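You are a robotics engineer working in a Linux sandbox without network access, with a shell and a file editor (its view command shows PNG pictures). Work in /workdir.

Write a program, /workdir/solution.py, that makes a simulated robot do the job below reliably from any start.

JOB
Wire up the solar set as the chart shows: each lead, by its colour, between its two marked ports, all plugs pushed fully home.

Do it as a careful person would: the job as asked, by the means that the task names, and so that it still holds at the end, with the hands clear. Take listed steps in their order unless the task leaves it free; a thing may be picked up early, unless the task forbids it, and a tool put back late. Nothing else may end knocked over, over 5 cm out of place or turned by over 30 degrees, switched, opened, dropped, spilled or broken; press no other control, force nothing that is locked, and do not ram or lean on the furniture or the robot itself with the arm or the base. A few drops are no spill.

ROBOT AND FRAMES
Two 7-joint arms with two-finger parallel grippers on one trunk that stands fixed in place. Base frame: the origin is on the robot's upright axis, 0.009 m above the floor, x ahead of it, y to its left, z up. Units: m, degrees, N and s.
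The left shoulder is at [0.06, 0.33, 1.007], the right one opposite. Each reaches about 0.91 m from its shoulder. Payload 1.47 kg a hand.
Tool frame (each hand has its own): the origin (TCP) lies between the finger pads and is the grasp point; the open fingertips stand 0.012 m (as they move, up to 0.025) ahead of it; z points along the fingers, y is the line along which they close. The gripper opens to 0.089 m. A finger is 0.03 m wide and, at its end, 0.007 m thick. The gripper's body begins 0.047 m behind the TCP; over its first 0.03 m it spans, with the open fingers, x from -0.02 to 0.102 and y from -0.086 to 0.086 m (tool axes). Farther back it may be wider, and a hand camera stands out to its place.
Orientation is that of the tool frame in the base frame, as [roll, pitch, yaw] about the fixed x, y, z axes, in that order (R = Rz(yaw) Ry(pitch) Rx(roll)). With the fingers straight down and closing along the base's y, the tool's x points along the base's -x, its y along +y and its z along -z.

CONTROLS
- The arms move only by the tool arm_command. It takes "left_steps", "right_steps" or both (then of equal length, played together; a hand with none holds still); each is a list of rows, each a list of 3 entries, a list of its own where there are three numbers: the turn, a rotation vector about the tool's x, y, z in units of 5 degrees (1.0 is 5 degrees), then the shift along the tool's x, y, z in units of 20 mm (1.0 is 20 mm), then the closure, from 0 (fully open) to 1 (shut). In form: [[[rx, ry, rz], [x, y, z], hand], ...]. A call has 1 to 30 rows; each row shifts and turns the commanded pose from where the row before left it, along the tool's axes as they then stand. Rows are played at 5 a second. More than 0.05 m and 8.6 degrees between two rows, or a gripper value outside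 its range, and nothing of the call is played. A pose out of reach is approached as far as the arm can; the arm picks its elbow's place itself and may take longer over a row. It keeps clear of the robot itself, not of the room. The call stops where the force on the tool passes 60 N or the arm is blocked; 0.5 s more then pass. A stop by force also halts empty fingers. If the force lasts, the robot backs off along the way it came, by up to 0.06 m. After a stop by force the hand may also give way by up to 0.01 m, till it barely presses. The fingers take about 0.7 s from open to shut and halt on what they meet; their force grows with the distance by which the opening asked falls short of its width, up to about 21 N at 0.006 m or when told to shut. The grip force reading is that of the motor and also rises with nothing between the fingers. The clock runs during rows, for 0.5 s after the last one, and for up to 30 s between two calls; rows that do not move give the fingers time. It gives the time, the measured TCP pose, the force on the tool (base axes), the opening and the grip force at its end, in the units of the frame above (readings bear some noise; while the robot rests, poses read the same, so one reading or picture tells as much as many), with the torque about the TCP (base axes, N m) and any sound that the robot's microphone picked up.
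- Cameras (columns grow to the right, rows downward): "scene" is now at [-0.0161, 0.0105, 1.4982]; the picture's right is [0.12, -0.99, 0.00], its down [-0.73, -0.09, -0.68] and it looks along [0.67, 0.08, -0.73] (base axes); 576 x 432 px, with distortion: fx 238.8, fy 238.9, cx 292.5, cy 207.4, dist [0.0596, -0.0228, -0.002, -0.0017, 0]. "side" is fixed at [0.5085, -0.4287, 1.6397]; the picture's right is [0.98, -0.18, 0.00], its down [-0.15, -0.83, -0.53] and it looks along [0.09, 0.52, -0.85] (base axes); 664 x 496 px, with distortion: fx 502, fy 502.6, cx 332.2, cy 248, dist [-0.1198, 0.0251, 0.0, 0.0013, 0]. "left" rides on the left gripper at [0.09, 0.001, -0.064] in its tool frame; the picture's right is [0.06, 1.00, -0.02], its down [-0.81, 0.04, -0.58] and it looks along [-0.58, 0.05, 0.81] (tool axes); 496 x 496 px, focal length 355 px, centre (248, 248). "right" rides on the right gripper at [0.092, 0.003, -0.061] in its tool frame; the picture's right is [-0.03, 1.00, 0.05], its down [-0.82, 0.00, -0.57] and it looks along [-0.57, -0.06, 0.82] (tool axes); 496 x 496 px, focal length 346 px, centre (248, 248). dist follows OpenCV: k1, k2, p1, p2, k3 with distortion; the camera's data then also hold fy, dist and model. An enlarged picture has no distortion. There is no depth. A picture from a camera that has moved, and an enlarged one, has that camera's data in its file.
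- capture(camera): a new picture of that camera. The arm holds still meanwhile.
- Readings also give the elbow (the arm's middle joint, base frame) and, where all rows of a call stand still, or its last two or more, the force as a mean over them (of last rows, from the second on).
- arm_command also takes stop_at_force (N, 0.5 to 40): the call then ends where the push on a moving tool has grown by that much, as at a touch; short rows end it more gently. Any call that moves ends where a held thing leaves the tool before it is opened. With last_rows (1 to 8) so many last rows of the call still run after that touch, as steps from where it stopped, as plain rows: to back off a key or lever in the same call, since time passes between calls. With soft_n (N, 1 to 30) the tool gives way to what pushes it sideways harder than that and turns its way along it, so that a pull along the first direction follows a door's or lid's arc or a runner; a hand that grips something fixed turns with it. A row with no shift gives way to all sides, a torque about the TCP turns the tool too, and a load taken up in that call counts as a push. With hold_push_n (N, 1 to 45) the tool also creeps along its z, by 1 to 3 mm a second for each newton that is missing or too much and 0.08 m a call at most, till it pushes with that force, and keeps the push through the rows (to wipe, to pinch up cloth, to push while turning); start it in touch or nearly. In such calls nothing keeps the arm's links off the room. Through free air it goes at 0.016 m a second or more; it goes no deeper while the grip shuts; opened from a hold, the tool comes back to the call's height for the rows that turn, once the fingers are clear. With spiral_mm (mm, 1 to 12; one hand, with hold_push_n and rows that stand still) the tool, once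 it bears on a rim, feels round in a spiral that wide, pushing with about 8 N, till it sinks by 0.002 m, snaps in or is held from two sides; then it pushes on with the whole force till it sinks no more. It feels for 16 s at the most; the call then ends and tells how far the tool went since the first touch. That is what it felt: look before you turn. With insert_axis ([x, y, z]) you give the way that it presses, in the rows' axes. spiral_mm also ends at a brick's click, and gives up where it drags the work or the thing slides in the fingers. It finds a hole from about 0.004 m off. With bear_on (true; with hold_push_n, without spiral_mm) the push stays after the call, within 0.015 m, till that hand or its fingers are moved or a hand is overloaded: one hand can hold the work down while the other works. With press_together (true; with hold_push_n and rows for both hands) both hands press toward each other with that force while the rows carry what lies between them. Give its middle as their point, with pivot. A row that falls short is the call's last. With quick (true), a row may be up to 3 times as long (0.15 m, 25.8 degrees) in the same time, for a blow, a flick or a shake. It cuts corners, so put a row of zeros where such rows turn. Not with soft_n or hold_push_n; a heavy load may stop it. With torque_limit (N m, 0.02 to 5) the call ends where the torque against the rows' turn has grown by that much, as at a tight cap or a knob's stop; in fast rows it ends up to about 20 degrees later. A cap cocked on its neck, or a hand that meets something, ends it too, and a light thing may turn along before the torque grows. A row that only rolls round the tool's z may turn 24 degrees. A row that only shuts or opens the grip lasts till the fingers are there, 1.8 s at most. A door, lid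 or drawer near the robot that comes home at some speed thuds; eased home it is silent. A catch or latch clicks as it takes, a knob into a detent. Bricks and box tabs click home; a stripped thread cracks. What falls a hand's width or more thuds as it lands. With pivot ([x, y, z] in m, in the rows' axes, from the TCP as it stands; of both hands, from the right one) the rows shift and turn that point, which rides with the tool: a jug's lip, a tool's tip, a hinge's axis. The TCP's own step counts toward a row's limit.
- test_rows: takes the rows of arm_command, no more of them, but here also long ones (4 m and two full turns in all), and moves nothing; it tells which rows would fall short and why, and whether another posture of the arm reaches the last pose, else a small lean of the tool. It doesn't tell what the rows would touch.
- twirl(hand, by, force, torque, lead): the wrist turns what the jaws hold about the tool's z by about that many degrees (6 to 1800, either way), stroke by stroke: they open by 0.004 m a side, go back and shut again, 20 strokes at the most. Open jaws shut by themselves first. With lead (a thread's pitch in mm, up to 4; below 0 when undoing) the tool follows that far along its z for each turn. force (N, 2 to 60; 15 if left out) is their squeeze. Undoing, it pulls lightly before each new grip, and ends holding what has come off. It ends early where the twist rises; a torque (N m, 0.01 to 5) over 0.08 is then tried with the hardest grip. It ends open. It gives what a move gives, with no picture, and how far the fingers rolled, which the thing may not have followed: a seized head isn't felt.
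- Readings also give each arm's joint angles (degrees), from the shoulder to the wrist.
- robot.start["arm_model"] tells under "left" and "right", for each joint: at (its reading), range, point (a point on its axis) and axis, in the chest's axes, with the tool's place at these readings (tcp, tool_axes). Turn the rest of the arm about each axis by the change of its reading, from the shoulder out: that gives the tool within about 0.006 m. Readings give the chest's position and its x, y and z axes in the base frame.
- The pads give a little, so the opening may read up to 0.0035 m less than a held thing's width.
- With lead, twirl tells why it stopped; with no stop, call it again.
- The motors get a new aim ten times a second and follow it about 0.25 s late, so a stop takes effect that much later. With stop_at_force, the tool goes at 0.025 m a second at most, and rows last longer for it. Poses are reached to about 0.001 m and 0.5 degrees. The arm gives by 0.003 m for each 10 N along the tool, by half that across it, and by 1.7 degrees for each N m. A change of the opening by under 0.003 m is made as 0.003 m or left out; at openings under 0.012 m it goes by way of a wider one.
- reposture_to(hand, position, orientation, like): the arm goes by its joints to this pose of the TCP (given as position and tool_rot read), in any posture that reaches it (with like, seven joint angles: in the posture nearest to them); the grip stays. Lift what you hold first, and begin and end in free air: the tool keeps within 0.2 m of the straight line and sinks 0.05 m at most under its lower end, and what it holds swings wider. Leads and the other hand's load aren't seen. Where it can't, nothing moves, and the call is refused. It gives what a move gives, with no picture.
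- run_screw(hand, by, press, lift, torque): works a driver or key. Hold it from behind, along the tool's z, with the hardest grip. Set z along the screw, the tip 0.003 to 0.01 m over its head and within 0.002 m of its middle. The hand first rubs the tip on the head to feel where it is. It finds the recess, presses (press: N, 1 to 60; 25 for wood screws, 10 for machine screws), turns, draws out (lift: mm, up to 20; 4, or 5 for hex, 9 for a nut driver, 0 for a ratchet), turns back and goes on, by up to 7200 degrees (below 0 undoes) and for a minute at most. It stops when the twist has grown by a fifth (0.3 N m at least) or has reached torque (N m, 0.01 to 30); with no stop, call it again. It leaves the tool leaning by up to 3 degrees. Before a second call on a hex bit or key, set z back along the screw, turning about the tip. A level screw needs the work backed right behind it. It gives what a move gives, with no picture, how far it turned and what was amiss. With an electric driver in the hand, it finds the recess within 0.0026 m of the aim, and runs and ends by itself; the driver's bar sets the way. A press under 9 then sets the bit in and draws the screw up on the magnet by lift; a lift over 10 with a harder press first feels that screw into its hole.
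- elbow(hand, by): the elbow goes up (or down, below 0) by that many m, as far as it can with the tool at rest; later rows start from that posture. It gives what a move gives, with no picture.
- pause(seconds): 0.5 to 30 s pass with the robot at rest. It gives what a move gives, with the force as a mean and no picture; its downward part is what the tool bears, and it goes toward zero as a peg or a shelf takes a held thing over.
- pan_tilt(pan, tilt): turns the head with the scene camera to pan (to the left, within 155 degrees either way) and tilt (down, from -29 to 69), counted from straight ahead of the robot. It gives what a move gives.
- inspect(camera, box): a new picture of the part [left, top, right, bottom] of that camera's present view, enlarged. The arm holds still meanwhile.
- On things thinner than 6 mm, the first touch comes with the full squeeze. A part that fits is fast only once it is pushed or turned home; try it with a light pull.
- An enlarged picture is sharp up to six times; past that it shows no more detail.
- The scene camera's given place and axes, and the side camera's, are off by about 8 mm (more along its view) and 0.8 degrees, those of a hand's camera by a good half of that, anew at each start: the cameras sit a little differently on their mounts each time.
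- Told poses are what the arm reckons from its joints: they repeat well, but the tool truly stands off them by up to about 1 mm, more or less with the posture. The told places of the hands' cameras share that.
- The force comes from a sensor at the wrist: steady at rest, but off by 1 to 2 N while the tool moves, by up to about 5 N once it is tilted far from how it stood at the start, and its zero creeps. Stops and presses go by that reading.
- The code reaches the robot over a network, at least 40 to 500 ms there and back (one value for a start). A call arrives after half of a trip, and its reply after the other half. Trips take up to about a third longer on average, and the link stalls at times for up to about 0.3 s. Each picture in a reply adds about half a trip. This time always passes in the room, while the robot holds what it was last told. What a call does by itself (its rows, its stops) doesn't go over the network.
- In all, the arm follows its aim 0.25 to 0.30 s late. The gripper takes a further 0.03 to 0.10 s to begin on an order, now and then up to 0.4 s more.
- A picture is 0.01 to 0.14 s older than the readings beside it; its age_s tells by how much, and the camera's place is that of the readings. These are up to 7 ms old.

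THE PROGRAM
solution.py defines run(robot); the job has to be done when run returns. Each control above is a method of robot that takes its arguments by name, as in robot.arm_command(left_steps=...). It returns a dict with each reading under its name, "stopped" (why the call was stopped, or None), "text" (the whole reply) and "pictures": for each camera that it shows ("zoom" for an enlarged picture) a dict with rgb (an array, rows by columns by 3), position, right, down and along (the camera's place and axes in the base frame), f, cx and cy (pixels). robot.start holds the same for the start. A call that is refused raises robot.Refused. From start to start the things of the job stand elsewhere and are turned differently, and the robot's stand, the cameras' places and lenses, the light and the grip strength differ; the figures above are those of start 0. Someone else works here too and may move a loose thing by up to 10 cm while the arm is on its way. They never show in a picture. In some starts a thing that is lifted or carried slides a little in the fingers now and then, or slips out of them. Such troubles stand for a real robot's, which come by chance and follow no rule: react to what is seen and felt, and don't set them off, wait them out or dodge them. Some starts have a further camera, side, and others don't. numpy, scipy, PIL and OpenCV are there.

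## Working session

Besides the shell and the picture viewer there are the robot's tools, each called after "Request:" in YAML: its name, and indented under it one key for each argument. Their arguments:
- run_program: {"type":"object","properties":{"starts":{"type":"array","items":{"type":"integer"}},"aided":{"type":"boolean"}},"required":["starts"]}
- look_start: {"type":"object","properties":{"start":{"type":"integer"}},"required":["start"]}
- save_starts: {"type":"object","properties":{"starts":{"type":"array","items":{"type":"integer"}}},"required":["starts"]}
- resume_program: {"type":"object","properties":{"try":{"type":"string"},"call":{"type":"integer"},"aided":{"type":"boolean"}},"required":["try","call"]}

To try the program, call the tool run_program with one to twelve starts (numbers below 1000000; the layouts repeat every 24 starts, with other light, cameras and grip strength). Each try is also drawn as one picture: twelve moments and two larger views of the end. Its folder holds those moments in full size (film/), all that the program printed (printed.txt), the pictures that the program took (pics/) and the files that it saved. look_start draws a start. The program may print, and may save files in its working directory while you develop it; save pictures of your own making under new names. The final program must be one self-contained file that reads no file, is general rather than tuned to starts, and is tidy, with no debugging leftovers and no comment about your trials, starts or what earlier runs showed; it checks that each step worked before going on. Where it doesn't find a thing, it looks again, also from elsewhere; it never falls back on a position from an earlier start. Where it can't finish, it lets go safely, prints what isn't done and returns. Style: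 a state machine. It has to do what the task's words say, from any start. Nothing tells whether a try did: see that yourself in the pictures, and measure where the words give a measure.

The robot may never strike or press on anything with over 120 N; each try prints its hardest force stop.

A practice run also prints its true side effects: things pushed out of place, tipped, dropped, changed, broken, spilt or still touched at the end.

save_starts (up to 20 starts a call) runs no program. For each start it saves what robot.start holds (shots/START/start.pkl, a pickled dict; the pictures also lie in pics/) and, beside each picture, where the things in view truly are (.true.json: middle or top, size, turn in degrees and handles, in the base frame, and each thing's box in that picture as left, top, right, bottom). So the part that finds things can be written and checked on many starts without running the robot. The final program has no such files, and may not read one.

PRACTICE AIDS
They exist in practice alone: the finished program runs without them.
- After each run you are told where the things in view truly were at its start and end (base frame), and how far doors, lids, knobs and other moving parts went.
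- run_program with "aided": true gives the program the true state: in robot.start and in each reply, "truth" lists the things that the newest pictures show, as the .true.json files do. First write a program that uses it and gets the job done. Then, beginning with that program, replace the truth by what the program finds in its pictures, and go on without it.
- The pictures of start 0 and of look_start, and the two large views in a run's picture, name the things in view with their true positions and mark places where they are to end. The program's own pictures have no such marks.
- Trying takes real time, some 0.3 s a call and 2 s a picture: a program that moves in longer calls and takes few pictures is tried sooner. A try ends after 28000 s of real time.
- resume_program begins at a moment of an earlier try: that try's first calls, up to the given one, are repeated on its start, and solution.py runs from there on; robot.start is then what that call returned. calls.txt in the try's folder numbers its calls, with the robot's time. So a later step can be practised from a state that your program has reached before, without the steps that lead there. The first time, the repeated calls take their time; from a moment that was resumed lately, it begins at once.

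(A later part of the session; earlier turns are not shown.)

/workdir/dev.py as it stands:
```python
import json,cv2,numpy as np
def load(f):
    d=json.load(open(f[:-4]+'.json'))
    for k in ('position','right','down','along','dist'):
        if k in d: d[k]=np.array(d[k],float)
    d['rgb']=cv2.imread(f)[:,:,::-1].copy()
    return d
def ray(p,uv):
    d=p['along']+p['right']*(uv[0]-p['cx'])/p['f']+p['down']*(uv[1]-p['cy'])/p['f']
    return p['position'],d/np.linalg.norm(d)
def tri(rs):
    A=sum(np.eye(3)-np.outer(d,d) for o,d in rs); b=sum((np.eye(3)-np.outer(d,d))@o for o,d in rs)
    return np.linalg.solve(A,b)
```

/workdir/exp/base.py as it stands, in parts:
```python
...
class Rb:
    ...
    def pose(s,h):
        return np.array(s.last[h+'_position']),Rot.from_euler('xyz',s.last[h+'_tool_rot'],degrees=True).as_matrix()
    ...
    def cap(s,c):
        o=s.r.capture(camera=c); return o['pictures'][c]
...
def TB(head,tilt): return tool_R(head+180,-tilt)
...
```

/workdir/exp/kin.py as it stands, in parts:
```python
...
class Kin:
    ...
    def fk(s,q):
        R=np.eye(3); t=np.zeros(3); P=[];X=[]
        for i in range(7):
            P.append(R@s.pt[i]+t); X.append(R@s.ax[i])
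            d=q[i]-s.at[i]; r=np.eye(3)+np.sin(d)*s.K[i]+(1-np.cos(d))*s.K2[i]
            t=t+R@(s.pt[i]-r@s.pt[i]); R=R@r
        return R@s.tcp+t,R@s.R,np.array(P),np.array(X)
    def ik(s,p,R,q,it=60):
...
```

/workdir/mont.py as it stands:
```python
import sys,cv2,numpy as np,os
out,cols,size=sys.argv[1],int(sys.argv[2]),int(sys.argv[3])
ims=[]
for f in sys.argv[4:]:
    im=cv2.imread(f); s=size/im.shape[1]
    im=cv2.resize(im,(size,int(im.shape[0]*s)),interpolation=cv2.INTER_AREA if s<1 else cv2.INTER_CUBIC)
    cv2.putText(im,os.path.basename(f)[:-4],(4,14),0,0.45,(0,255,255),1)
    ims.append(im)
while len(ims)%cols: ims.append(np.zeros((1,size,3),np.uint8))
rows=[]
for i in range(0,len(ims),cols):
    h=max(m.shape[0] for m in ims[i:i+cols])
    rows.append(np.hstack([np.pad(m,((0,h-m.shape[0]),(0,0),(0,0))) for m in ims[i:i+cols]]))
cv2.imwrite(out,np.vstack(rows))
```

```bash
cd /workdir
cat exp/base.py exp/kin.py - > /tmp/t.py <<'EOF'
s=pickle.load(open('shots/0/start.pkl','rb'))
np.set_printoptions(precision=3,suppress=True,linewidth=200)
for h,sg in (('left',1),('right',-1)):
    k=Kin(s,h)
    t,R,P,X=k.fk(np.zeros(7)); print(h,t,R.ravel(),'\n',P.ravel(),'\n',X.ravel())
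    for p in ([0.38,sg*0.42,1.18],[0.45,sg*0.42,1.15]):
      for tilt in (20,45):
        for j1 in ((0,) if h=='right' else (0,160)):
            q=k.ik(np.array(p),TB(sg*15,tilt),np.radians([j1,-30,0,120,0,40,0]))
            print(p,tilt,None if q is None else (np.degrees(q).round(),k.fk(q)[2][3]))
for i in range(24):
    s=pickle.load(open(f'shots/{i}/start.pkl','rb')); print(i,s['left_joint angles'],s['right_joint angles'],s['left_tool_rot'][2],s['right_tool_rot'][2])
EOF
python3 /tmp/t.py
```

```text
left [-0.041  0.33   1.889] [-1. -0.  0.  0. -1.  0.  0.  0.  1.] 
 [ 0.06   0.33   1.007  0.06   0.33   1.007  0.06   0.33   1.3    0.113  0.33   1.3    0.035  0.33   1.642  0.035  0.33   1.642 -0.041  0.33   1.739] 
 [ 0.  0. -1.  0.  1.  0. -0.  0. -1.  0.  1. -0. -0. -0. -1.  0.  1. -0. -0. -0. -1.]
[0.38, 0.42, 1.18] 20 (array([ -8., -41.,  -5., 123.,  -4.,  78.,   3.]), array([-0.092,  0.313,  1.262]))
[0.38, 0.42, 1.18] 20 (array([127., -88., -12., 112., -75., 156.,  73.]), array([0.242, 0.557, 1.066]))
[0.38, 0.42, 1.18] 45 (array([-10., -61.,  -4., 146.,  -6.,  50.,   4.]), array([-0.168,  0.293,  1.194]))
[0.38, 0.42, 1.18] 45 (array([126., -99.,  -5., 137., -93., 150.,  61.]), array([0.237, 0.569, 1.012]))
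[0.45, 0.42, 1.15] 20 (array([ -8., -30.,  -4., 121.,  -3.,  69.,   5.]), array([-0.04 ,  0.32 ,  1.287]))
[0.45, 0.42, 1.15] 20 (array([131., -94., -17., 112., -92., 153.,  62.]), array([0.265, 0.544, 1.035]))
[0.45, 0.42, 1.15] 45 (array([-10., -47.,  -2., 145.,  -6.,  37.,   6.]), array([-0.116,  0.3  ,  1.245]))
[0.45, 0.42, 1.15] 45 (array([ 131., -109.,  -12.,  140., -113.,  148.,   49.]), array([0.26 , 0.545, 0.962]))
right [-0.041 -0.33   1.889] [-1.    -0.001 -0.     0.001 -1.     0.    -0.     0.     1.   ] 
 [ 0.06  -0.33   1.007  0.06  -0.33   1.007  0.06  -0.33   1.3    0.112 -0.33   1.3    0.035 -0.33   1.642  0.035 -0.33   1.642 -0.041 -0.33   1.739] 
 [ 0.     0.     1.     0.     1.     0.    -0.     0.     1.     0.     1.    -0.    -0.     0.     1.     0.001  1.    -0.    -0.     0.     1.   ]
[0.38, -0.42, 1.18] 20 (array([ -8., -41.,  -5., 123.,  -4.,  78.,   3.]), array([-0.093, -0.314,  1.262]))
[0.38, -0.42, 1.18] 45 (array([-10., -61.,  -3., 146.,  -6.,  50.,   4.]), array([-0.169, -0.294,  1.194]))
[0.45, -0.42, 1.15] 20 (array([ -8., -30.,  -3., 121.,  -3.,  69.,   5.]), array([-0.04 , -0.32 ,  1.287]))
[0.45, -0.42, 1.15] 45 (array([-10., -47.,  -2., 145.,  -6.,  37.,   7.]), array([-0.116, -0.301,  1.245]))
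0 [84.2, -50.0, -56.8, 112.2, -40.3, 98.4, -147.2] [36.1, -11.2, 2.6, 107.5, 0.5, 83.7, -141.4] 180.0 -180.0
1 [50.1, -20.0, -13.1, 112.6, -4.4, 87.0, -142.0] [90.9, -35.0, -56.1, 115.5, -28.6, 86.2, -137.9] -180.0 -179.8
2 [-77.2, -13.7, 10.7, 102.3, 2.5, 91.1, 113.2] [26.6, 5.6, 11.3, 88.2, -1.1, 86.3, -142.2] -180.0 -179.9
3 [41.4, 18.2, 5.2, 79.6, -1.6, 82.3, -133.3] [-62.0, -33.8, 24.1, 116.4, 13.2, 95.0, 139.6] -179.9 -179.9
4 [39.1, -11.1, -0.6, 102.1, -0.1, 89.0, -141.5] [67.2, -42.2, -25.6, 117.5, -17.2, 101.3, -135.8] 180.0 180.0
5 [29.4, 12.3, 14.1, 84.9, -3.0, 83.1, -136.4] [-74.8, -19.7, 44.9, 120.5, 14.3, 74.1, 144.4] 179.9 179.9
6 [89.9, -43.6, -49.3, 119.1, -31.5, 92.2, -131.6] [58.2, -20.8, -19.3, 107.7, -6.8, 91.9, -140.1] -179.9 179.9
7 [94.3, -37.4, -51.3, 111.7, -28.4, 93.4, -132.5] [92.6, -28.4, -54.0, 113.0, -22.7, 85.0, -135.7] 179.9 -180.0
8 [30.2, 9.6, 10.7, 85.1, -1.8, 85.4, -139.0] [-86.8, -15.2, -1.8, 121.2, -0.5, 74.0, 91.5] -180.0 -179.9
9 [41.0, -25.9, -19.2, 118.3, -8.2, 86.4, -155.9] [46.7, -15.0, -8.6, 107.4, -2.2, 87.4, -141.6] 180.0 -180.0
10 [36.3, -12.5, 1.6, 108.3, 0.3, 84.3, -142.1] [87.0, -35.6, -50.3, 107.1, -26.8, 96.7, -140.8] -179.9 -179.9
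11 [89.9, -45.4, -59.8, 108.0, -38.3, 97.1, -146.0] [43.4, -13.4, -5.1, 106.6, -1.2, 86.8, -141.5] 180.0 180.0
12 [45.9, -13.0, -6.7, 113.6, -1.6, 79.3, -140.5] [63.4, -36.7, -35.4, 123.4, -20.3, 88.0, -145.4] 179.9 179.9
13 [50.7, -14.6, -23.2, 117.2, -5.9, 76.3, -150.4] [61.0, -31.2, -23.3, 120.4, -11.8, 88.8, -138.9] 180.0 180.0
14 [70.6, -47.5, -37.1, 122.0, -26.8, 98.2, -140.6] [37.9, -1.3, 6.3, 90.7, 0.2, 90.6, -135.8] 180.0 180.0
15 [-42.4, -12.4, 16.9, 113.7, 3.6, 78.2, 153.4] [8.2, 10.8, 25.7, 93.3, -4.8, 77.0, -145.3] -180.0 180.0
16 [55.9, -12.2, -26.7, 115.4, -5.6, 75.6, -148.9] [89.4, -37.6, -55.2, 117.8, -30.2, 86.5, -137.3] 180.0 -180.0
17 [92.6, -42.1, -52.6, 120.9, -32.1, 88.3, -130.5] [41.9, -13.1, -3.6, 109.5, -0.8, 83.6, -141.4] 179.8 179.9
18 [50.2, -1.3, 5.7, 87.4, 0.1, 93.9, -124.1] [-62.2, -34.7, 24.3, 118.5, 13.6, 93.6, 139.1] -180.0 -180.0
19 [-59.6, -20.7, 23.9, 113.6, 8.2, 85.5, 142.2] [-77.2, -24.5, 48.5, 105.8, 18.1, 90.9, 148.8] -180.0 180.0
20 [57.0, -41.4, -20.7, 120.2, -13.7, 99.0, -141.1] [41.5, -12.6, -2.7, 111.3, -0.6, 81.3, -141.1] -180.0 180.0
21 [71.5, -28.9, -39.8, 116.2, -18.1, 87.0, -143.6] [90.5, -32.0, -56.6, 108.9, -26.3, 90.0, -141.6] 179.9 -180.0
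22 [41.6, 7.6, 10.3, 91.8, -1.4, 80.7, -128.0] [-63.6, -32.9, 25.0, 117.8, 13.3, 92.5, 138.4] 180.0 -180.0
23 [25.2, -0.5, 8.2, 106.4, 0.1, 74.1, -146.6] [82.9, -46.4, -41.9, 115.5, -29.5, 101.0, -134.9] 180.0 179.9
```

```bash
cd /workdir; cat exp/base.py exp/kin.py - > solution.py <<'EOF'
def run(robot):
    b=Rb(robot)
    for h,sg in (('left',1),('right',-1)):
        k=Kin(robot.start,h)
        p=np.array([0.45,sg*0.48,1.25]); R=TB(sg*20,30)
        q=k.ik(p,R,np.radians([-20,-30,0,100,0,60,0]))
        try:
            b.last=robot.reposture_to(hand=h,position=list(map(float,p)),orientation=list(map(float,Rot.from_matrix(R).as_euler('xyz',degrees=True))),like=list(map(float,np.degrees(q))))
            print(b.last['t'],b.last[h+'_joint angles'],b.last['stopped'])
        except robot.Refused as e: print('REFUSED',h,e)
    b.cap('scene')
EOF
```

```text
(no output)
```

Request:
run_program:
  starts: [0,3,5,8,18,19]
  aided: true

```text
start 0: the program ran to its end; ended at 8 s after 3 calls; force stops 0; side effects: none; picture: runs/009_start0/film.png
truly, at the start (base frame, m): yellow lead middle [0.524, 0.368, 0.734]; yellow plug middle [0.499, 0.51, 0.737], turned 11.0 degrees; yellow plug middle [0.54, 0.229, 0.737], turned -158.0 degrees; red lead middle [0.588, 0.33, 0.734]; red plug middle [0.567, 0.467, 0.737], turned -13.0 degrees; red plug middle [0.631, 0.2, 0.737], turned -139.0 degrees; blue lead middle [0.551, 0.073, 0.734]; blue plug middle [0.498, 0.351, 0.737], turned 9.0 degrees; blue plug middle [0.565, -0.209, 0.737], turned -177.0 degrees; green lead middle [0.613, -0.033, 0.734]; green plug middle [0.636, 0.163, 0.737], turned -4.0 degrees; green plug middle [0.651, -0.215, 0.737], turned -144.0 degrees; black lead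 middle [0.673, -0.096, 0.734]; black plug middle [0.681, 0.043, 0.736], turned -22.0 degrees; black plug middle [0.68, -0.237, 0.736], turned -172.0 degrees
truly, at the end (base frame, m): yellow lead middle [0.524, 0.368, 0.734]; yellow plug middle [0.499, 0.51, 0.737], turned 11.0 degrees; yellow plug middle [0.54, 0.229, 0.737], turned -158.0 degrees; red lead middle [0.588, 0.33, 0.734]; red plug middle [0.567, 0.467, 0.737], turned -13.0 degrees; red plug middle [0.631, 0.2, 0.737], turned -139.0 degrees; blue lead middle [0.551, 0.073, 0.734]; blue plug middle [0.498, 0.351, 0.737], turned 9.0 degrees; blue plug middle [0.565, -0.209, 0.737], turned -177.0 degrees; green lead middle [0.613, -0.033, 0.734]; green plug middle [0.636, 0.163, 0.737], turned -4.0 degrees; green plug middle [0.651, -0.215, 0.737], turned -144.0 degrees; black lead middle [0.673, -0.096, 0.734]; black plug middle [0.681, 0.043, 0.736], turned -22.0 degrees; black plug middle [0.68, -0.237, 0.736], turned -172.0 degrees
3.8 [-19.3, -28.7, -1.4, 108.6, -0.3, 70.2, -0.5] None
7.5 [-18.2, -28.7, -2.1, 108.4, -0.9, 70.3, -0.1] None

start 3: the program ran to its end; ended at 8 s after 3 calls; force stops 0; side effects: none; picture: runs/009_start3/film.png
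truly, at the start (base frame, m): yellow lead middle [0.663, -0.15, 0.753]; yellow plug middle [0.756, -0.042, 0.756], turned -39.0 degrees; yellow plug middle [0.577, -0.255, 0.756], turned 109.0 degrees; red lead middle [0.679, -0.162, 0.753]; red plug middle [0.769, -0.062, 0.756], turned -56.0 degrees; red plug middle [0.65, -0.298, 0.756], turned 180.0 degrees; blue lead middle [0.454, -0.344, 0.752]; blue plug middle [0.596, -0.145, 0.756], turned -87.0 degrees; blue plug middle [0.286, -0.535, 0.756], turned 110.0 degrees; green lead middle [0.394, -0.523, 0.752]; green plug middle [0.531, -0.38, 0.756], turned -37.0 degrees; green plug middle [0.238, -0.644, 0.756], turned 127.0 degrees; black lead middle [0.408, -0.557, 0.752]; black plug middle [0.529, -0.471, 0.754], turned -64.0 degrees; black plug middle [0.325, -0.677, 0.754], turned 157.0 degrees
truly, at the end (base frame, m): yellow lead middle [0.663, -0.15, 0.753]; yellow plug middle [0.756, -0.042, 0.756], turned -39.0 degrees; yellow plug middle [0.577, -0.255, 0.756], turned 109.0 degrees; red lead middle [0.679, -0.162, 0.753]; red plug middle [0.769, -0.062, 0.756], turned -56.0 degrees; red plug middle [0.65, -0.298, 0.756], turned 180.0 degrees; blue lead middle [0.454, -0.344, 0.752]; blue plug middle [0.596, -0.145, 0.756], turned -87.0 degrees; blue plug middle [0.286, -0.535, 0.756], turned 110.0 degrees; green lead middle [0.394, -0.523, 0.752]; green plug middle [0.531, -0.38, 0.756], turned -37.0 degrees; green plug middle [0.238, -0.644, 0.756], turned 127.0 degrees; black lead middle [0.408, -0.557, 0.752]; black plug middle [0.529, -0.471, 0.754], turned -64.0 degrees; black plug middle [0.325, -0.677, 0.754], turned 157.0 degrees
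3.5 [-18.4, -28.6, -2.1, 108.5, -0.6, 70.2, -0.5] None
7.3 [-19.7, -28.6, -1.0, 108.4, -0.3, 70.3, -0.9] None

start 5: the program ran to its end; ended at 7 s after 3 calls; force stops 0; side effects: none; picture: runs/009_start5/film.png
truly, at the start (base frame, m): yellow lead middle [0.746, -0.104, 0.737]; yellow plug middle [0.853, -0.006, 0.738], turned -48.0 degrees; yellow plug middle [0.644, -0.207, 0.739], turned 137.0 degrees; red lead middle [0.702, -0.158, 0.738]; red plug middle [0.766, -0.03, 0.738], turned -21.0 degrees; red plug middle [0.641, -0.285, 0.738], turned 143.0 degrees; blue lead middle [0.602, -0.326, 0.735]; blue plug middle [0.679, -0.076, 0.738], turned -39.0 degrees; blue plug middle [0.493, -0.57, 0.738], turned 132.0 degrees; green lead middle [0.403, -0.485, 0.735]; green plug middle [0.553, -0.367, 0.738], turned -61.0 degrees; green plug middle [0.34, -0.659, 0.738], turned 179.0 degrees; black lead middle [0.406, -0.564, 0.735]; black plug middle [0.486, -0.456, 0.736], turned -51.0 degrees; black plug middle [0.437, -0.682, 0.737], turned -139.0 degrees
truly, at the end (base frame, m): yellow lead middle [0.746, -0.104, 0.737]; yellow plug middle [0.853, -0.006, 0.738], turned -48.0 degrees; yellow plug middle [0.644, -0.207, 0.739], turned 137.0 degrees; red lead middle [0.702, -0.158, 0.738]; red plug middle [0.766, -0.03, 0.738], turned -21.0 degrees; red plug middle [0.641, -0.285, 0.738], turned 143.0 degrees; blue lead middle [0.602, -0.326, 0.735]; blue plug middle [0.679, -0.076, 0.738], turned -39.0 degrees; blue plug middle [0.493, -0.57, 0.738], turned 132.0 degrees; green lead middle [0.403, -0.485, 0.735]; green plug middle [0.553, -0.367, 0.738], turned -61.0 degrees; green plug middle [0.34, -0.659, 0.738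], turned 179.0 degrees; black lead middle [0.406, -0.564, 0.735]; black plug middle [0.486, -0.456, 0.736], turned -51.0 degrees; black plug middle [0.437, -0.682, 0.737], turned -139.0 degrees
3.4 [-19.4, -28.7, -1.4, 108.5, -0.1, 70.2, -0.9] None
7.0 [-19.8, -28.8, -1.1, 108.8, 0.0, 69.9, -0.9] None

start 8: the program ran to its end; ended at 8 s after 3 calls; force stops 0; side effects: none; picture: runs/009_start8/film.png
truly, at the start (base frame, m): yellow lead middle [0.576, -0.258, 0.74]; yellow plug middle [0.592, -0.12, 0.743], turned -2.0 degrees; yellow plug middle [0.499, -0.332, 0.743], turned 98.0 degrees; red lead middle [0.602, -0.31, 0.74]; red plug middle [0.712, -0.214, 0.743], turned -45.0 degrees; red plug middle [0.484, -0.395, 0.743], turned 125.0 degrees; blue lead middle [0.385, -0.405, 0.739]; blue plug middle [0.566, -0.184, 0.743], turned -40.0 degrees; blue plug middle [0.191, -0.615, 0.743], turned 138.0 degrees; green lead middle [0.307, -0.582, 0.74]; green plug middle [0.439, -0.437, 0.743], turned -33.0 degrees; green plug middle [0.142, -0.694, 0.743], turned 116.0 degrees; black lead middle [0.372, -0.597, 0.739]; black plug middle [0.462, -0.483, 0.741], turned -31.0 degrees; black plug middle [0.269, -0.701, 0.741], turned 140.0 degrees
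truly, at the end (base frame, m): yellow lead middle [0.576, -0.258, 0.74]; yellow plug middle [0.592, -0.12, 0.743], turned -2.0 degrees; yellow plug middle [0.499, -0.332, 0.743], turned 98.0 degrees; red lead middle [0.602, -0.31, 0.74]; red plug middle [0.712, -0.214, 0.743], turned -45.0 degrees; red plug middle [0.484, -0.395, 0.743], turned 125.0 degrees; blue lead middle [0.385, -0.405, 0.739]; blue plug middle [0.566, -0.184, 0.743], turned -40.0 degrees; blue plug middle [0.191, -0.615, 0.743], turned 138.0 degrees; green lead middle [0.307, -0.582, 0.74]; green plug middle [0.439, -0.437, 0.743], turned -33.0 degrees; green plug middle [0.142, -0.694, 0.743], turned 116.0 degrees; black lead middle [0.372, -0.597, 0.739]; black plug middle [0.462, -0.483, 0.741], turned -31.0 degrees; black plug middle [0.269, -0.701, 0.741], turned 140.0 degrees
3.6 [-19.4, -28.8, -1.3, 108.6, -0.3, 70.1, -0.6] None
7.3 [-19.7, -28.7, -1.3, 108.6, -0.1, 70.2, -0.8] None

start 18: the program ran to its end; ended at 7 s after 3 calls; force stops 0; side effects: none; picture: runs/009_start18/film.png
truly, at the start (base frame, m): yellow lead middle [0.607, -0.201, 0.751]; yellow plug middle [0.715, -0.103, 0.753], turned -46.0 degrees; yellow plug middle [0.489, -0.284, 0.753], turned 119.0 degrees; red lead middle [0.629, -0.256, 0.751]; red plug middle [0.744, -0.198, 0.753], turned -30.0 degrees; red plug middle [0.5, -0.31, 0.753], turned 123.0 degrees; blue lead middle [0.462, -0.492, 0.75]; blue plug middle [0.659, -0.285, 0.753], turned -44.0 degrees; blue plug middle [0.263, -0.697, 0.753], turned 136.0 degrees; green lead middle [0.288, -0.488, 0.75]; green plug middle [0.414, -0.334, 0.753], turned -48.0 degrees; green plug middle [0.141, -0.621, 0.753],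 turned 121.0 degrees; black lead middle [0.398, -0.52, 0.75]; black plug middle [0.498, -0.409, 0.752], turned -35.0 degrees; black plug middle [0.285, -0.616, 0.752], turned 128.0 degrees
truly, at the end (base frame, m): yellow lead middle [0.607, -0.201, 0.751]; yellow plug middle [0.715, -0.103, 0.753], turned -46.0 degrees; yellow plug middle [0.489, -0.284, 0.753], turned 119.0 degrees; red lead middle [0.629, -0.256, 0.751]; red plug middle [0.744, -0.198, 0.753], turned -30.0 degrees; red plug middle [0.5, -0.31, 0.753], turned 123.0 degrees; blue lead middle [0.462, -0.492, 0.75]; blue plug middle [0.659, -0.285, 0.753], turned -44.0 degrees; blue plug middle [0.263, -0.697, 0.753], turned 136.0 degrees; green lead middle [0.288, -0.488, 0.75]; green plug middle [0.414, -0.334, 0.753], turned -48.0 degrees; green plug middle [0.141, -0.621, 0.753], turned 121.0 degrees; black lead middle [0.398, -0.52, 0.75]; black plug middle [0.498, -0.409, 0.752], turned -35.0 degrees; black plug middle [0.285, -0.616, 0.752], turned 128.0 degrees
3.3 [-18.7, -28.9, -1.7, 108.7, -0.6, 69.9, -0.4] None
6.8 [-19.7, -28.7, -1.1, 108.5, 0.0, 70.3, -0.9] None

start 19: the program ran to its end; ended at 8 s after 3 calls; force stops 0; side effects: none; picture: runs/009_start19/film.png
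truly, at the start (base frame, m): yellow lead middle [0.269, 0.559, 0.749]; yellow plug middle [0.173, 0.665, 0.751], turned 52.0 degrees; yellow plug middle [0.321, 0.427, 0.751], turned -167.0 degrees; red lead middle [0.426, 0.523, 0.749]; red plug middle [0.319, 0.609, 0.751], turned 66.0 degrees; red plug middle [0.544, 0.442, 0.751], turned -132.0 degrees; blue lead middle [0.49, 0.258, 0.748]; blue plug middle [0.321, 0.482, 0.751], turned 27.0 degrees; blue plug middle [0.668, 0.045, 0.751], turned -122.0 degrees; green lead middle [0.656, 0.181, 0.748]; green plug middle [0.514, 0.323, 0.751], turned 45.0 degrees; green plug middle [0.798, 0.039, 0.751], turned -135.0 degrees; black lead middle [0.649, 0.195, 0.751]; black plug middle [0.583, 0.321, 0.75], turned 17.0 degrees; black plug middle [0.766, 0.138, 0.75], turned -88.0 degrees
truly, at the end (base frame, m): yellow lead middle [0.269, 0.559, 0.749]; yellow plug middle [0.173, 0.665, 0.751], turned 52.0 degrees; yellow plug middle [0.321, 0.427, 0.751], turned -167.0 degrees; red lead middle [0.426, 0.523, 0.749]; red plug middle [0.319, 0.609, 0.751], turned 66.0 degrees; red plug middle [0.544, 0.442, 0.751], turned -132.0 degrees; blue lead middle [0.49, 0.258, 0.748]; blue plug middle [0.321, 0.482, 0.751], turned 27.0 degrees; blue plug middle [0.668, 0.045, 0.751], turned -122.0 degrees; green lead middle [0.656, 0.181, 0.748]; green plug middle [0.514, 0.323, 0.751], turned 45.0 degrees; green plug middle [0.798, 0.039, 0.751], turned -135.0 degrees; black lead middle [0.649, 0.195, 0.751]; black plug middle [0.583, 0.321, 0.75], turned 17.0 degrees; black plug middle [0.766, 0.138, 0.75], turned -88.0 degrees
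3.7 [-20.8, -28.5, -0.4, 108.3, 0.5, 70.4, -1.1] None
7.6 [-19.9, -28.6, -1.0, 108.5, -0.2, 70.2, -1.1] None
```

```bash
cd /workdir; python3 mont.py v/a.png 3 576 $(for d in runs/009_*; do ls $d/pics/*_scene.png | tail -1; done)
```

```text
(no output)
```

View /workdir/v/a.png

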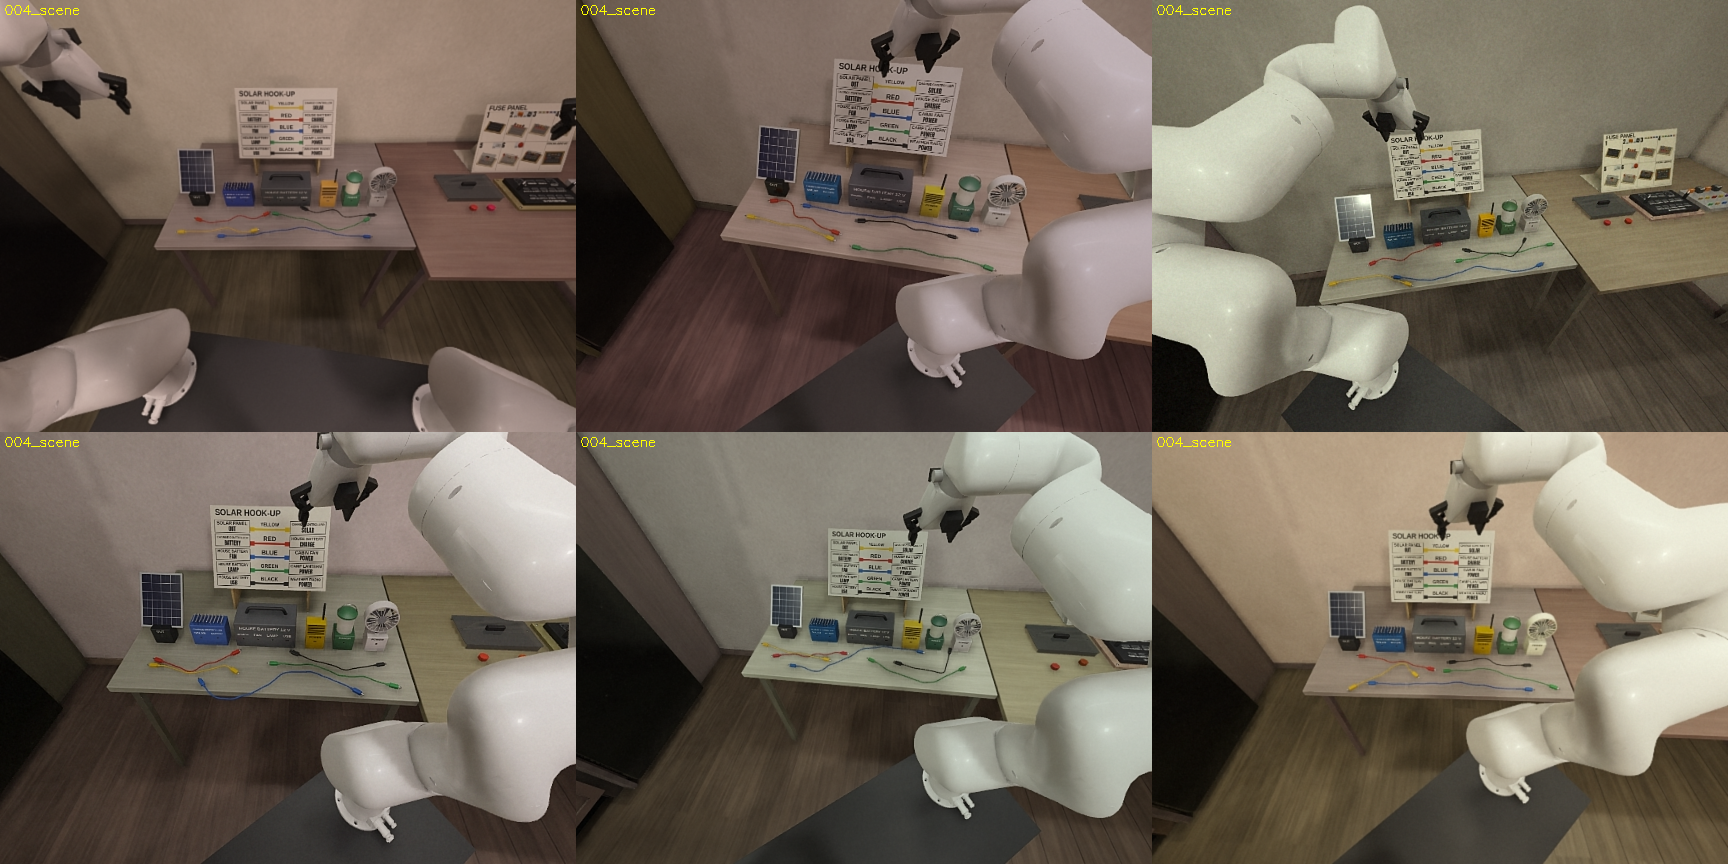

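```bash
mkdir -p /workdir/src; cd /workdir; cat > src/10_geometry.py <<'EOF'
"""Wires up the solar set: reads the chart, finds the ports, then plugs in each lead."""
import itertools
from dataclasses import dataclass, field

import cv2
import numpy as np
from PIL import Image, ImageDraw, ImageFont
from scipy import ndimage
from scipy.optimize import least_squares, linear_sum_assignment, minimize
from scipy.spatial.transform import Rotation

UP = np.array([0.0, 0.0, 1.0])
MM = 0.001


class Setback(Exception):
    """A step did not work; the state machine recovers and tries another way."""


# ---------------------------------------------------------------- geometry

def unit(v):
    return np.asarray(v, float) / np.linalg.norm(v)


def ahead(heading):
    """The level unit vector of a heading in degrees."""
    a = np.radians(heading)
    return np.array([np.cos(a), np.sin(a), 0.0])


def leftward(heading):
    return ahead(heading + 90)


def heading_of(v):
    return float(np.degrees(np.arctan2(v[1], v[0])))


def wrap(angle):
    return (angle + 180) % 360 - 180


def at_height(point, z):
    return np.array([point[0], point[1], z])


def level_distance(a, b):
    return float(np.hypot(a[0] - b[0], a[1] - b[1]))


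def tool_axes(heading, tilt, roll=0.0):
    """Tool axes with the fingers leaning from straight down toward the heading, camera on top."""
    lean = Rotation.from_euler('ZXY', [heading, roll, -tilt], degrees=True).as_matrix()
    return lean @ np.diag([1.0, -1.0, -1.0])


def turn_between(a, b):
    """The rotation vector in degrees, in the axes a, that turns the axes a into the axes b."""
    return Rotation.from_matrix(a.T @ b).as_rotvec(degrees=True)


def floats(values):
    return [float(v) for v in values]


def meeting_point(rays):
    """The point nearest to all rays, each given as (origin, unit direction)."""
    across = [np.eye(3) - np.outer(d, d) for _, d in rays]
    return np.linalg.solve(sum(across), sum(m @ o for m, (o, _) in zip(across, rays)))


class View:
    """A picture with its camera. `fix` is a shift and turn of the camera in its own axes."""

    def __init__(self, picture, fix=None):
        self.rgb = np.asarray(picture['rgb'])
        self.told_origin = np.asarray(picture['position'], float)
        told = np.array([picture['right'], picture['down'], picture['along']], float).T
        self.told_axes = Rotation.from_matrix(told).as_matrix()
        self.focal = np.array([picture['f'], picture.get('fy', picture['f'])], float)
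        self.centre = np.array([picture['cx'], picture['cy']], float) - 0.5
        self.dist = np.asarray(picture['dist'], float) if picture.get('dist') is not None else None
        self.size = np.array(self.rgb.shape[1::-1])
        self.correct(np.zeros(6) if fix is None else fix)

    def correct(self, fix):
        self.origin = self.told_origin + self.told_axes @ fix[:3]
        self.axes = self.told_axes @ Rotation.from_rotvec(fix[3:]).as_matrix()
        return self

    def project(self, points):
        c = (np.asarray(points, float) - self.origin) @ self.axes
        depth = np.maximum(c[..., 2], 1e-4)
        x, y = c[..., 0] / depth, c[..., 1] / depth
        if self.dist is not None:
            k1, k2, p1, p2, k3 = self.dist
            r = np.minimum(x * x + y * y, 3.0)
            gain = 1 + k1 * r + k2 * r ** 2 + k3 * r ** 3
            x, y = (x * gain + 2 * p1 * x * y + p2 * (r + 2 * x * x),
                    y * gain + 2 * p2 * x * y + p1 * (r + 2 * y * y))
        return np.stack([x, y], -1) * self.focal + self.centre

    def ray(self, pixel):
        xy = (np.asarray(pixel, float) - self.centre) / self.focal
        if self.dist is not None:
            xy = cv2.undistortPoints(xy.reshape(1, 1, 2), np.eye(3), self.dist).ravel()
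        return self.origin, unit(self.axes @ np.append(xy, 1.0))

    def on_plane(self, pixel, point, normal=UP):
        origin, direction = self.ray(pixel)
        return origin + direction * ((point - origin) @ normal) / (direction @ normal)

    def shows(self, points, margin=0):
        pixels = self.project(points)
        return bool(np.all(pixels >= margin) and np.all(pixels <= self.size - 1 - margin))

    def sample(self, points):
        """The colours at a grid of points, and which of them lie inside the picture."""
        pixels = self.project(points).astype(np.float32)
        row, col = pixels.shape[0] // 2, pixels.shape[1] // 2
        stride = min(np.linalg.norm(pixels[row, col] - pixels[row, col - 1]),
                     np.linalg.norm(pixels[row, col] - pixels[row - 1, col]))
        source = self.rgb.astype(np.float32)
        if 1.3 < stride < 20:
            source = cv2.GaussianBlur(source, (0, 0), 0.4 * float(stride))
        colours = cv2.remap(source, pixels, None, cv2.INTER_LINEAR, borderMode=cv2.BORDER_REPLICATE)
        return colours, np.all((pixels >= 0) & (pixels <= self.size - 1), -1)


class Sheet:
    """A flat grid of points in the room, onto which pictures are redrawn true to scale."""

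    def __init__(self, middle, right, down, width, height, step):
        self.right, self.down, self.step = right, down, step
        self.shape = (int(height / step) | 1, int(width / step) | 1)
        self.corner = middle - (right * (self.shape[1] // 2) + down * (self.shape[0] // 2)) * step
        rows, cols = np.indices(self.shape)
        self.points = self.point(cols[..., None], rows[..., None])

    def point(self, col, row):
        return self.corner + (self.right * col + self.down * row) * self.step

    def cell(self, points):
        """Column and row of points."""
        offset = (np.asarray(points) - self.corner) / self.step
        return np.stack([offset @ self.right, offset @ self.down], -1)

    def read(self, layer, points, outside=0.0):
        """The values of a layer drawn on this sheet at some points."""
        cells = self.cell(np.atleast_2d(points))
        return ndimage.map_coordinates(layer, [cells[..., 1], cells[..., 0]], np.float32,
                                       order=1, cval=outside)

    def draw(self, views):
        """A mosaic of the views, and where any of them shows the sheet."""
        total = np.zeros(self.shape + (3,), np.float32)
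        weights = np.zeros(self.shape, np.float32)
        for view in views:
            colours, inside = view.sample(self.points)
            pixels = view.project(self.points)
            border = np.minimum(pixels, view.size - 1 - pixels).min(-1)
            weight = (inside * (np.clip(border, 0, 30) + 0.1)).astype(np.float32)
            total += colours * weight[..., None]
            weights += weight
        seen = weights > 0
        image = total / np.maximum(weights, 1e-6)[..., None]
        if seen.any():
            image[~seen] = np.median(image[seen], 0)
        return image, seen


def disc(radius):
    size = 2 * int(round(radius)) + 1
    return cv2.getStructuringElement(cv2.MORPH_ELLIPSE, (size, size))


def opened(mask, radius):
    return cv2.morphologyEx(mask.astype(np.uint8), cv2.MORPH_OPEN, disc(radius)) > 0


def grown(mask, radius):
    return cv2.dilate(mask.astype(np.uint8), disc(radius)) > 0


def peaks(score, spacing, floor, count):
    """The highest local maxima of a score map as (value, column, row)."""
    rows, cols = np.nonzero((score == ndimage.maximum_filter(score, spacing)) & (score > floor))
    return sorted(zip(score[rows, cols], cols, rows), reverse=True)[:count]


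def hue_and_saturation(rgb, white):
    hsv = cv2.cvtColor(((rgb + 2.0) / (white + 2.0)).astype(np.float32), cv2.COLOR_RGB2HSV)
    return hsv[..., 0], hsv[..., 1]

EOF
cat > src/30_row.py <<'EOF'

# ---------------------------------------------------------------- finding the devices

WORK_HEIGHT = 0.78      # first guess for aiming the cameras; every real height is measured


def colour_blobs(view, hues):
    """Middles, at working height, of the solid patches of a range of hues."""
    smooth = cv2.GaussianBlur(view.rgb.astype(np.float32), (0, 0), 1.0)
    bright = smooth[smooth.sum(-1) > np.percentile(smooth.sum(-1), 70)]
    hue, saturation = hue_and_saturation(smooth, np.median(bright, 0))
    mask = opened((hue > hues[0]) & (hue < hues[1]) & (saturation > hues[2]) & (smooth.max(-1) > 25), 2)
    _, _, stats, middles = cv2.connectedComponentsWithStats(mask.astype(np.uint8))
    blobs = []
    for stat, middle in zip(stats[1:], middles[1:]):
        if view.ray(middle)[1][2] < -0.3:
            point = view.on_plane(middle, UP * (WORK_HEIGHT + 0.015))
            area = stat[cv2.CC_STAT_AREA] * ((point - view.origin) @ view.axes[:, 2] / view.focal[0]) ** 2
            if 0.0008 < area < 0.03:
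                blobs.append((point, area))
    return blobs


def guess_rows(view):
    """Likely (middle, heading) of the row of devices, from the controller, radio and lantern."""
    blues, yellows, greens = (colour_blobs(view, hues) for hues in
                              ((185, 265, 0.5), (20, 72, 0.6), (95, 180, 0.35)))
    guesses = []
    for (blue, blue_area), (yellow, yellow_area) in itertools.product(blues, yellows):
        heading = heading_of(blue - yellow) - 90
        middle = (blue + yellow) / 2
        if abs(wrap(heading - heading_of(middle))) > 50:
            continue
        lantern = yellow - leftward(heading) * 0.1
        misfit = (abs(level_distance(blue, yellow) - 0.375) / 0.03
                  + min([level_distance(green, lantern) / 0.03 for green, _ in greens] + [3])
                  + abs(np.log(blue_area / 0.012)) + abs(np.log(yellow_area / 0.007)))
        guesses.append((misfit, middle - leftward(heading) * 0.02 - ahead(heading) * 0.02, heading))
    return [guess[1:] for guess in sorted(guesses, key=lambda guess: guess[0]) if guess[0] < 8][:3]

EOF
cat src/10_geometry.py src/30_row.py - > /tmp/t.py <<'EOF'
import sys,glob,pickle; sys.path.insert(0,'/workdir')
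from dev import load
for f in sorted(glob.glob('runs/009*/pics/004_scene.png')):
    print(f,[(m.round(3),round(h,1)) for m,h in guess_rows(View(load(f)))])
for i in range(28):
    print(i,[(m.round(2),round(h)) for m,h in guess_rows(View(load(f'shots/{i}/pics/000_scene.png')))],end='; ')
EOF
python3 /tmp/t.py
```

```text
runs/009_start0/pics/004_scene.png []
runs/009_start18/pics/004_scene.png [(array([ 0.497, -0.493,  0.795]), -41.3)]
runs/009_start19/pics/004_scene.png [(array([0.606, 0.408, 0.795]), 47.0), (array([0.604, 0.44 , 0.795]), 40.4)]
runs/009_start3/pics/004_scene.png [(array([ 0.615, -0.421,  0.795]), -33.6)]
runs/009_start5/pics/004_scene.png [(array([ 0.619, -0.419,  0.795]), -31.5)]
runs/009_start8/pics/004_scene.png [(array([ 0.515, -0.484,  0.795]), -36.6)]
0 []; 1 [(array([ 0.71, -0.05,  0.8 ]), 6)]; 2 [(array([0.7 , 0.23, 0.8 ]), 15)]; 3 [(array([ 0.61, -0.42,  0.8 ]), -33)]; 4 []; 5 [(array([ 0.62, -0.42,  0.8 ]), -31)]; 6 []; 7 [(array([0.71, 0.01, 0.8 ]), 4), (array([0.73, 0.05, 0.8 ]), -3)]; 8 [(array([ 0.51, -0.48,  0.8 ]), -37)]; 9 [(array([0.71, 0.06, 0.8 ]), -4)]; 10 [(array([ 0.68, -0.09,  0.8 ]), 3)]; 11 [(array([0.72, 0.1 , 0.8 ]), -1)]; 12 [(array([ 0.68, -0.21,  0.8 ]), -9)]; 13 [(array([0.68, 0.  , 0.8 ]), -5), (array([ 0.68, -0.03,  0.8 ]), -9)]; 14 [(array([0.7 , 0.18, 0.8 ]), 12)]; 15 [(array([0.67, 0.21, 0.8 ]), 14)]; 16 [(array([ 0.65, -0.12,  0.8 ]), -5)]; 17 [(array([0.69, 0.04, 0.8 ]), -5)]; 18 [(array([ 0.51, -0.5 ,  0.8 ]), -47), (array([ 0.49, -0.49,  0.8 ]), -37)]; 19 [(array([0.61, 0.41, 0.8 ]), 47), (array([0.6 , 0.44, 0.8 ]), 40)]; 20 [(array([0.72, 0.13, 0.8 ]), 13)]; 21 [(array([0.7, 0. , 0.8]), 1)]; 22 [(array([ 0.53, -0.42,  0.8 ]), -36)]; 23 [(array([ 0.65, -0.13,  0.8 ]), -6)]; 24 [(array([0.71, 0.1 , 0.8 ]), 19),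 (array([0.66, 0.1 , 0.8 ]), 5)]; 25 [(array([ 0.69, -0.05,  0.8 ]), -6)]; 26 [(array([0.7 , 0.25, 0.8 ]), 13)]; 27 [(array([ 0.59, -0.42,  0.8 ]), -30)]; 
```

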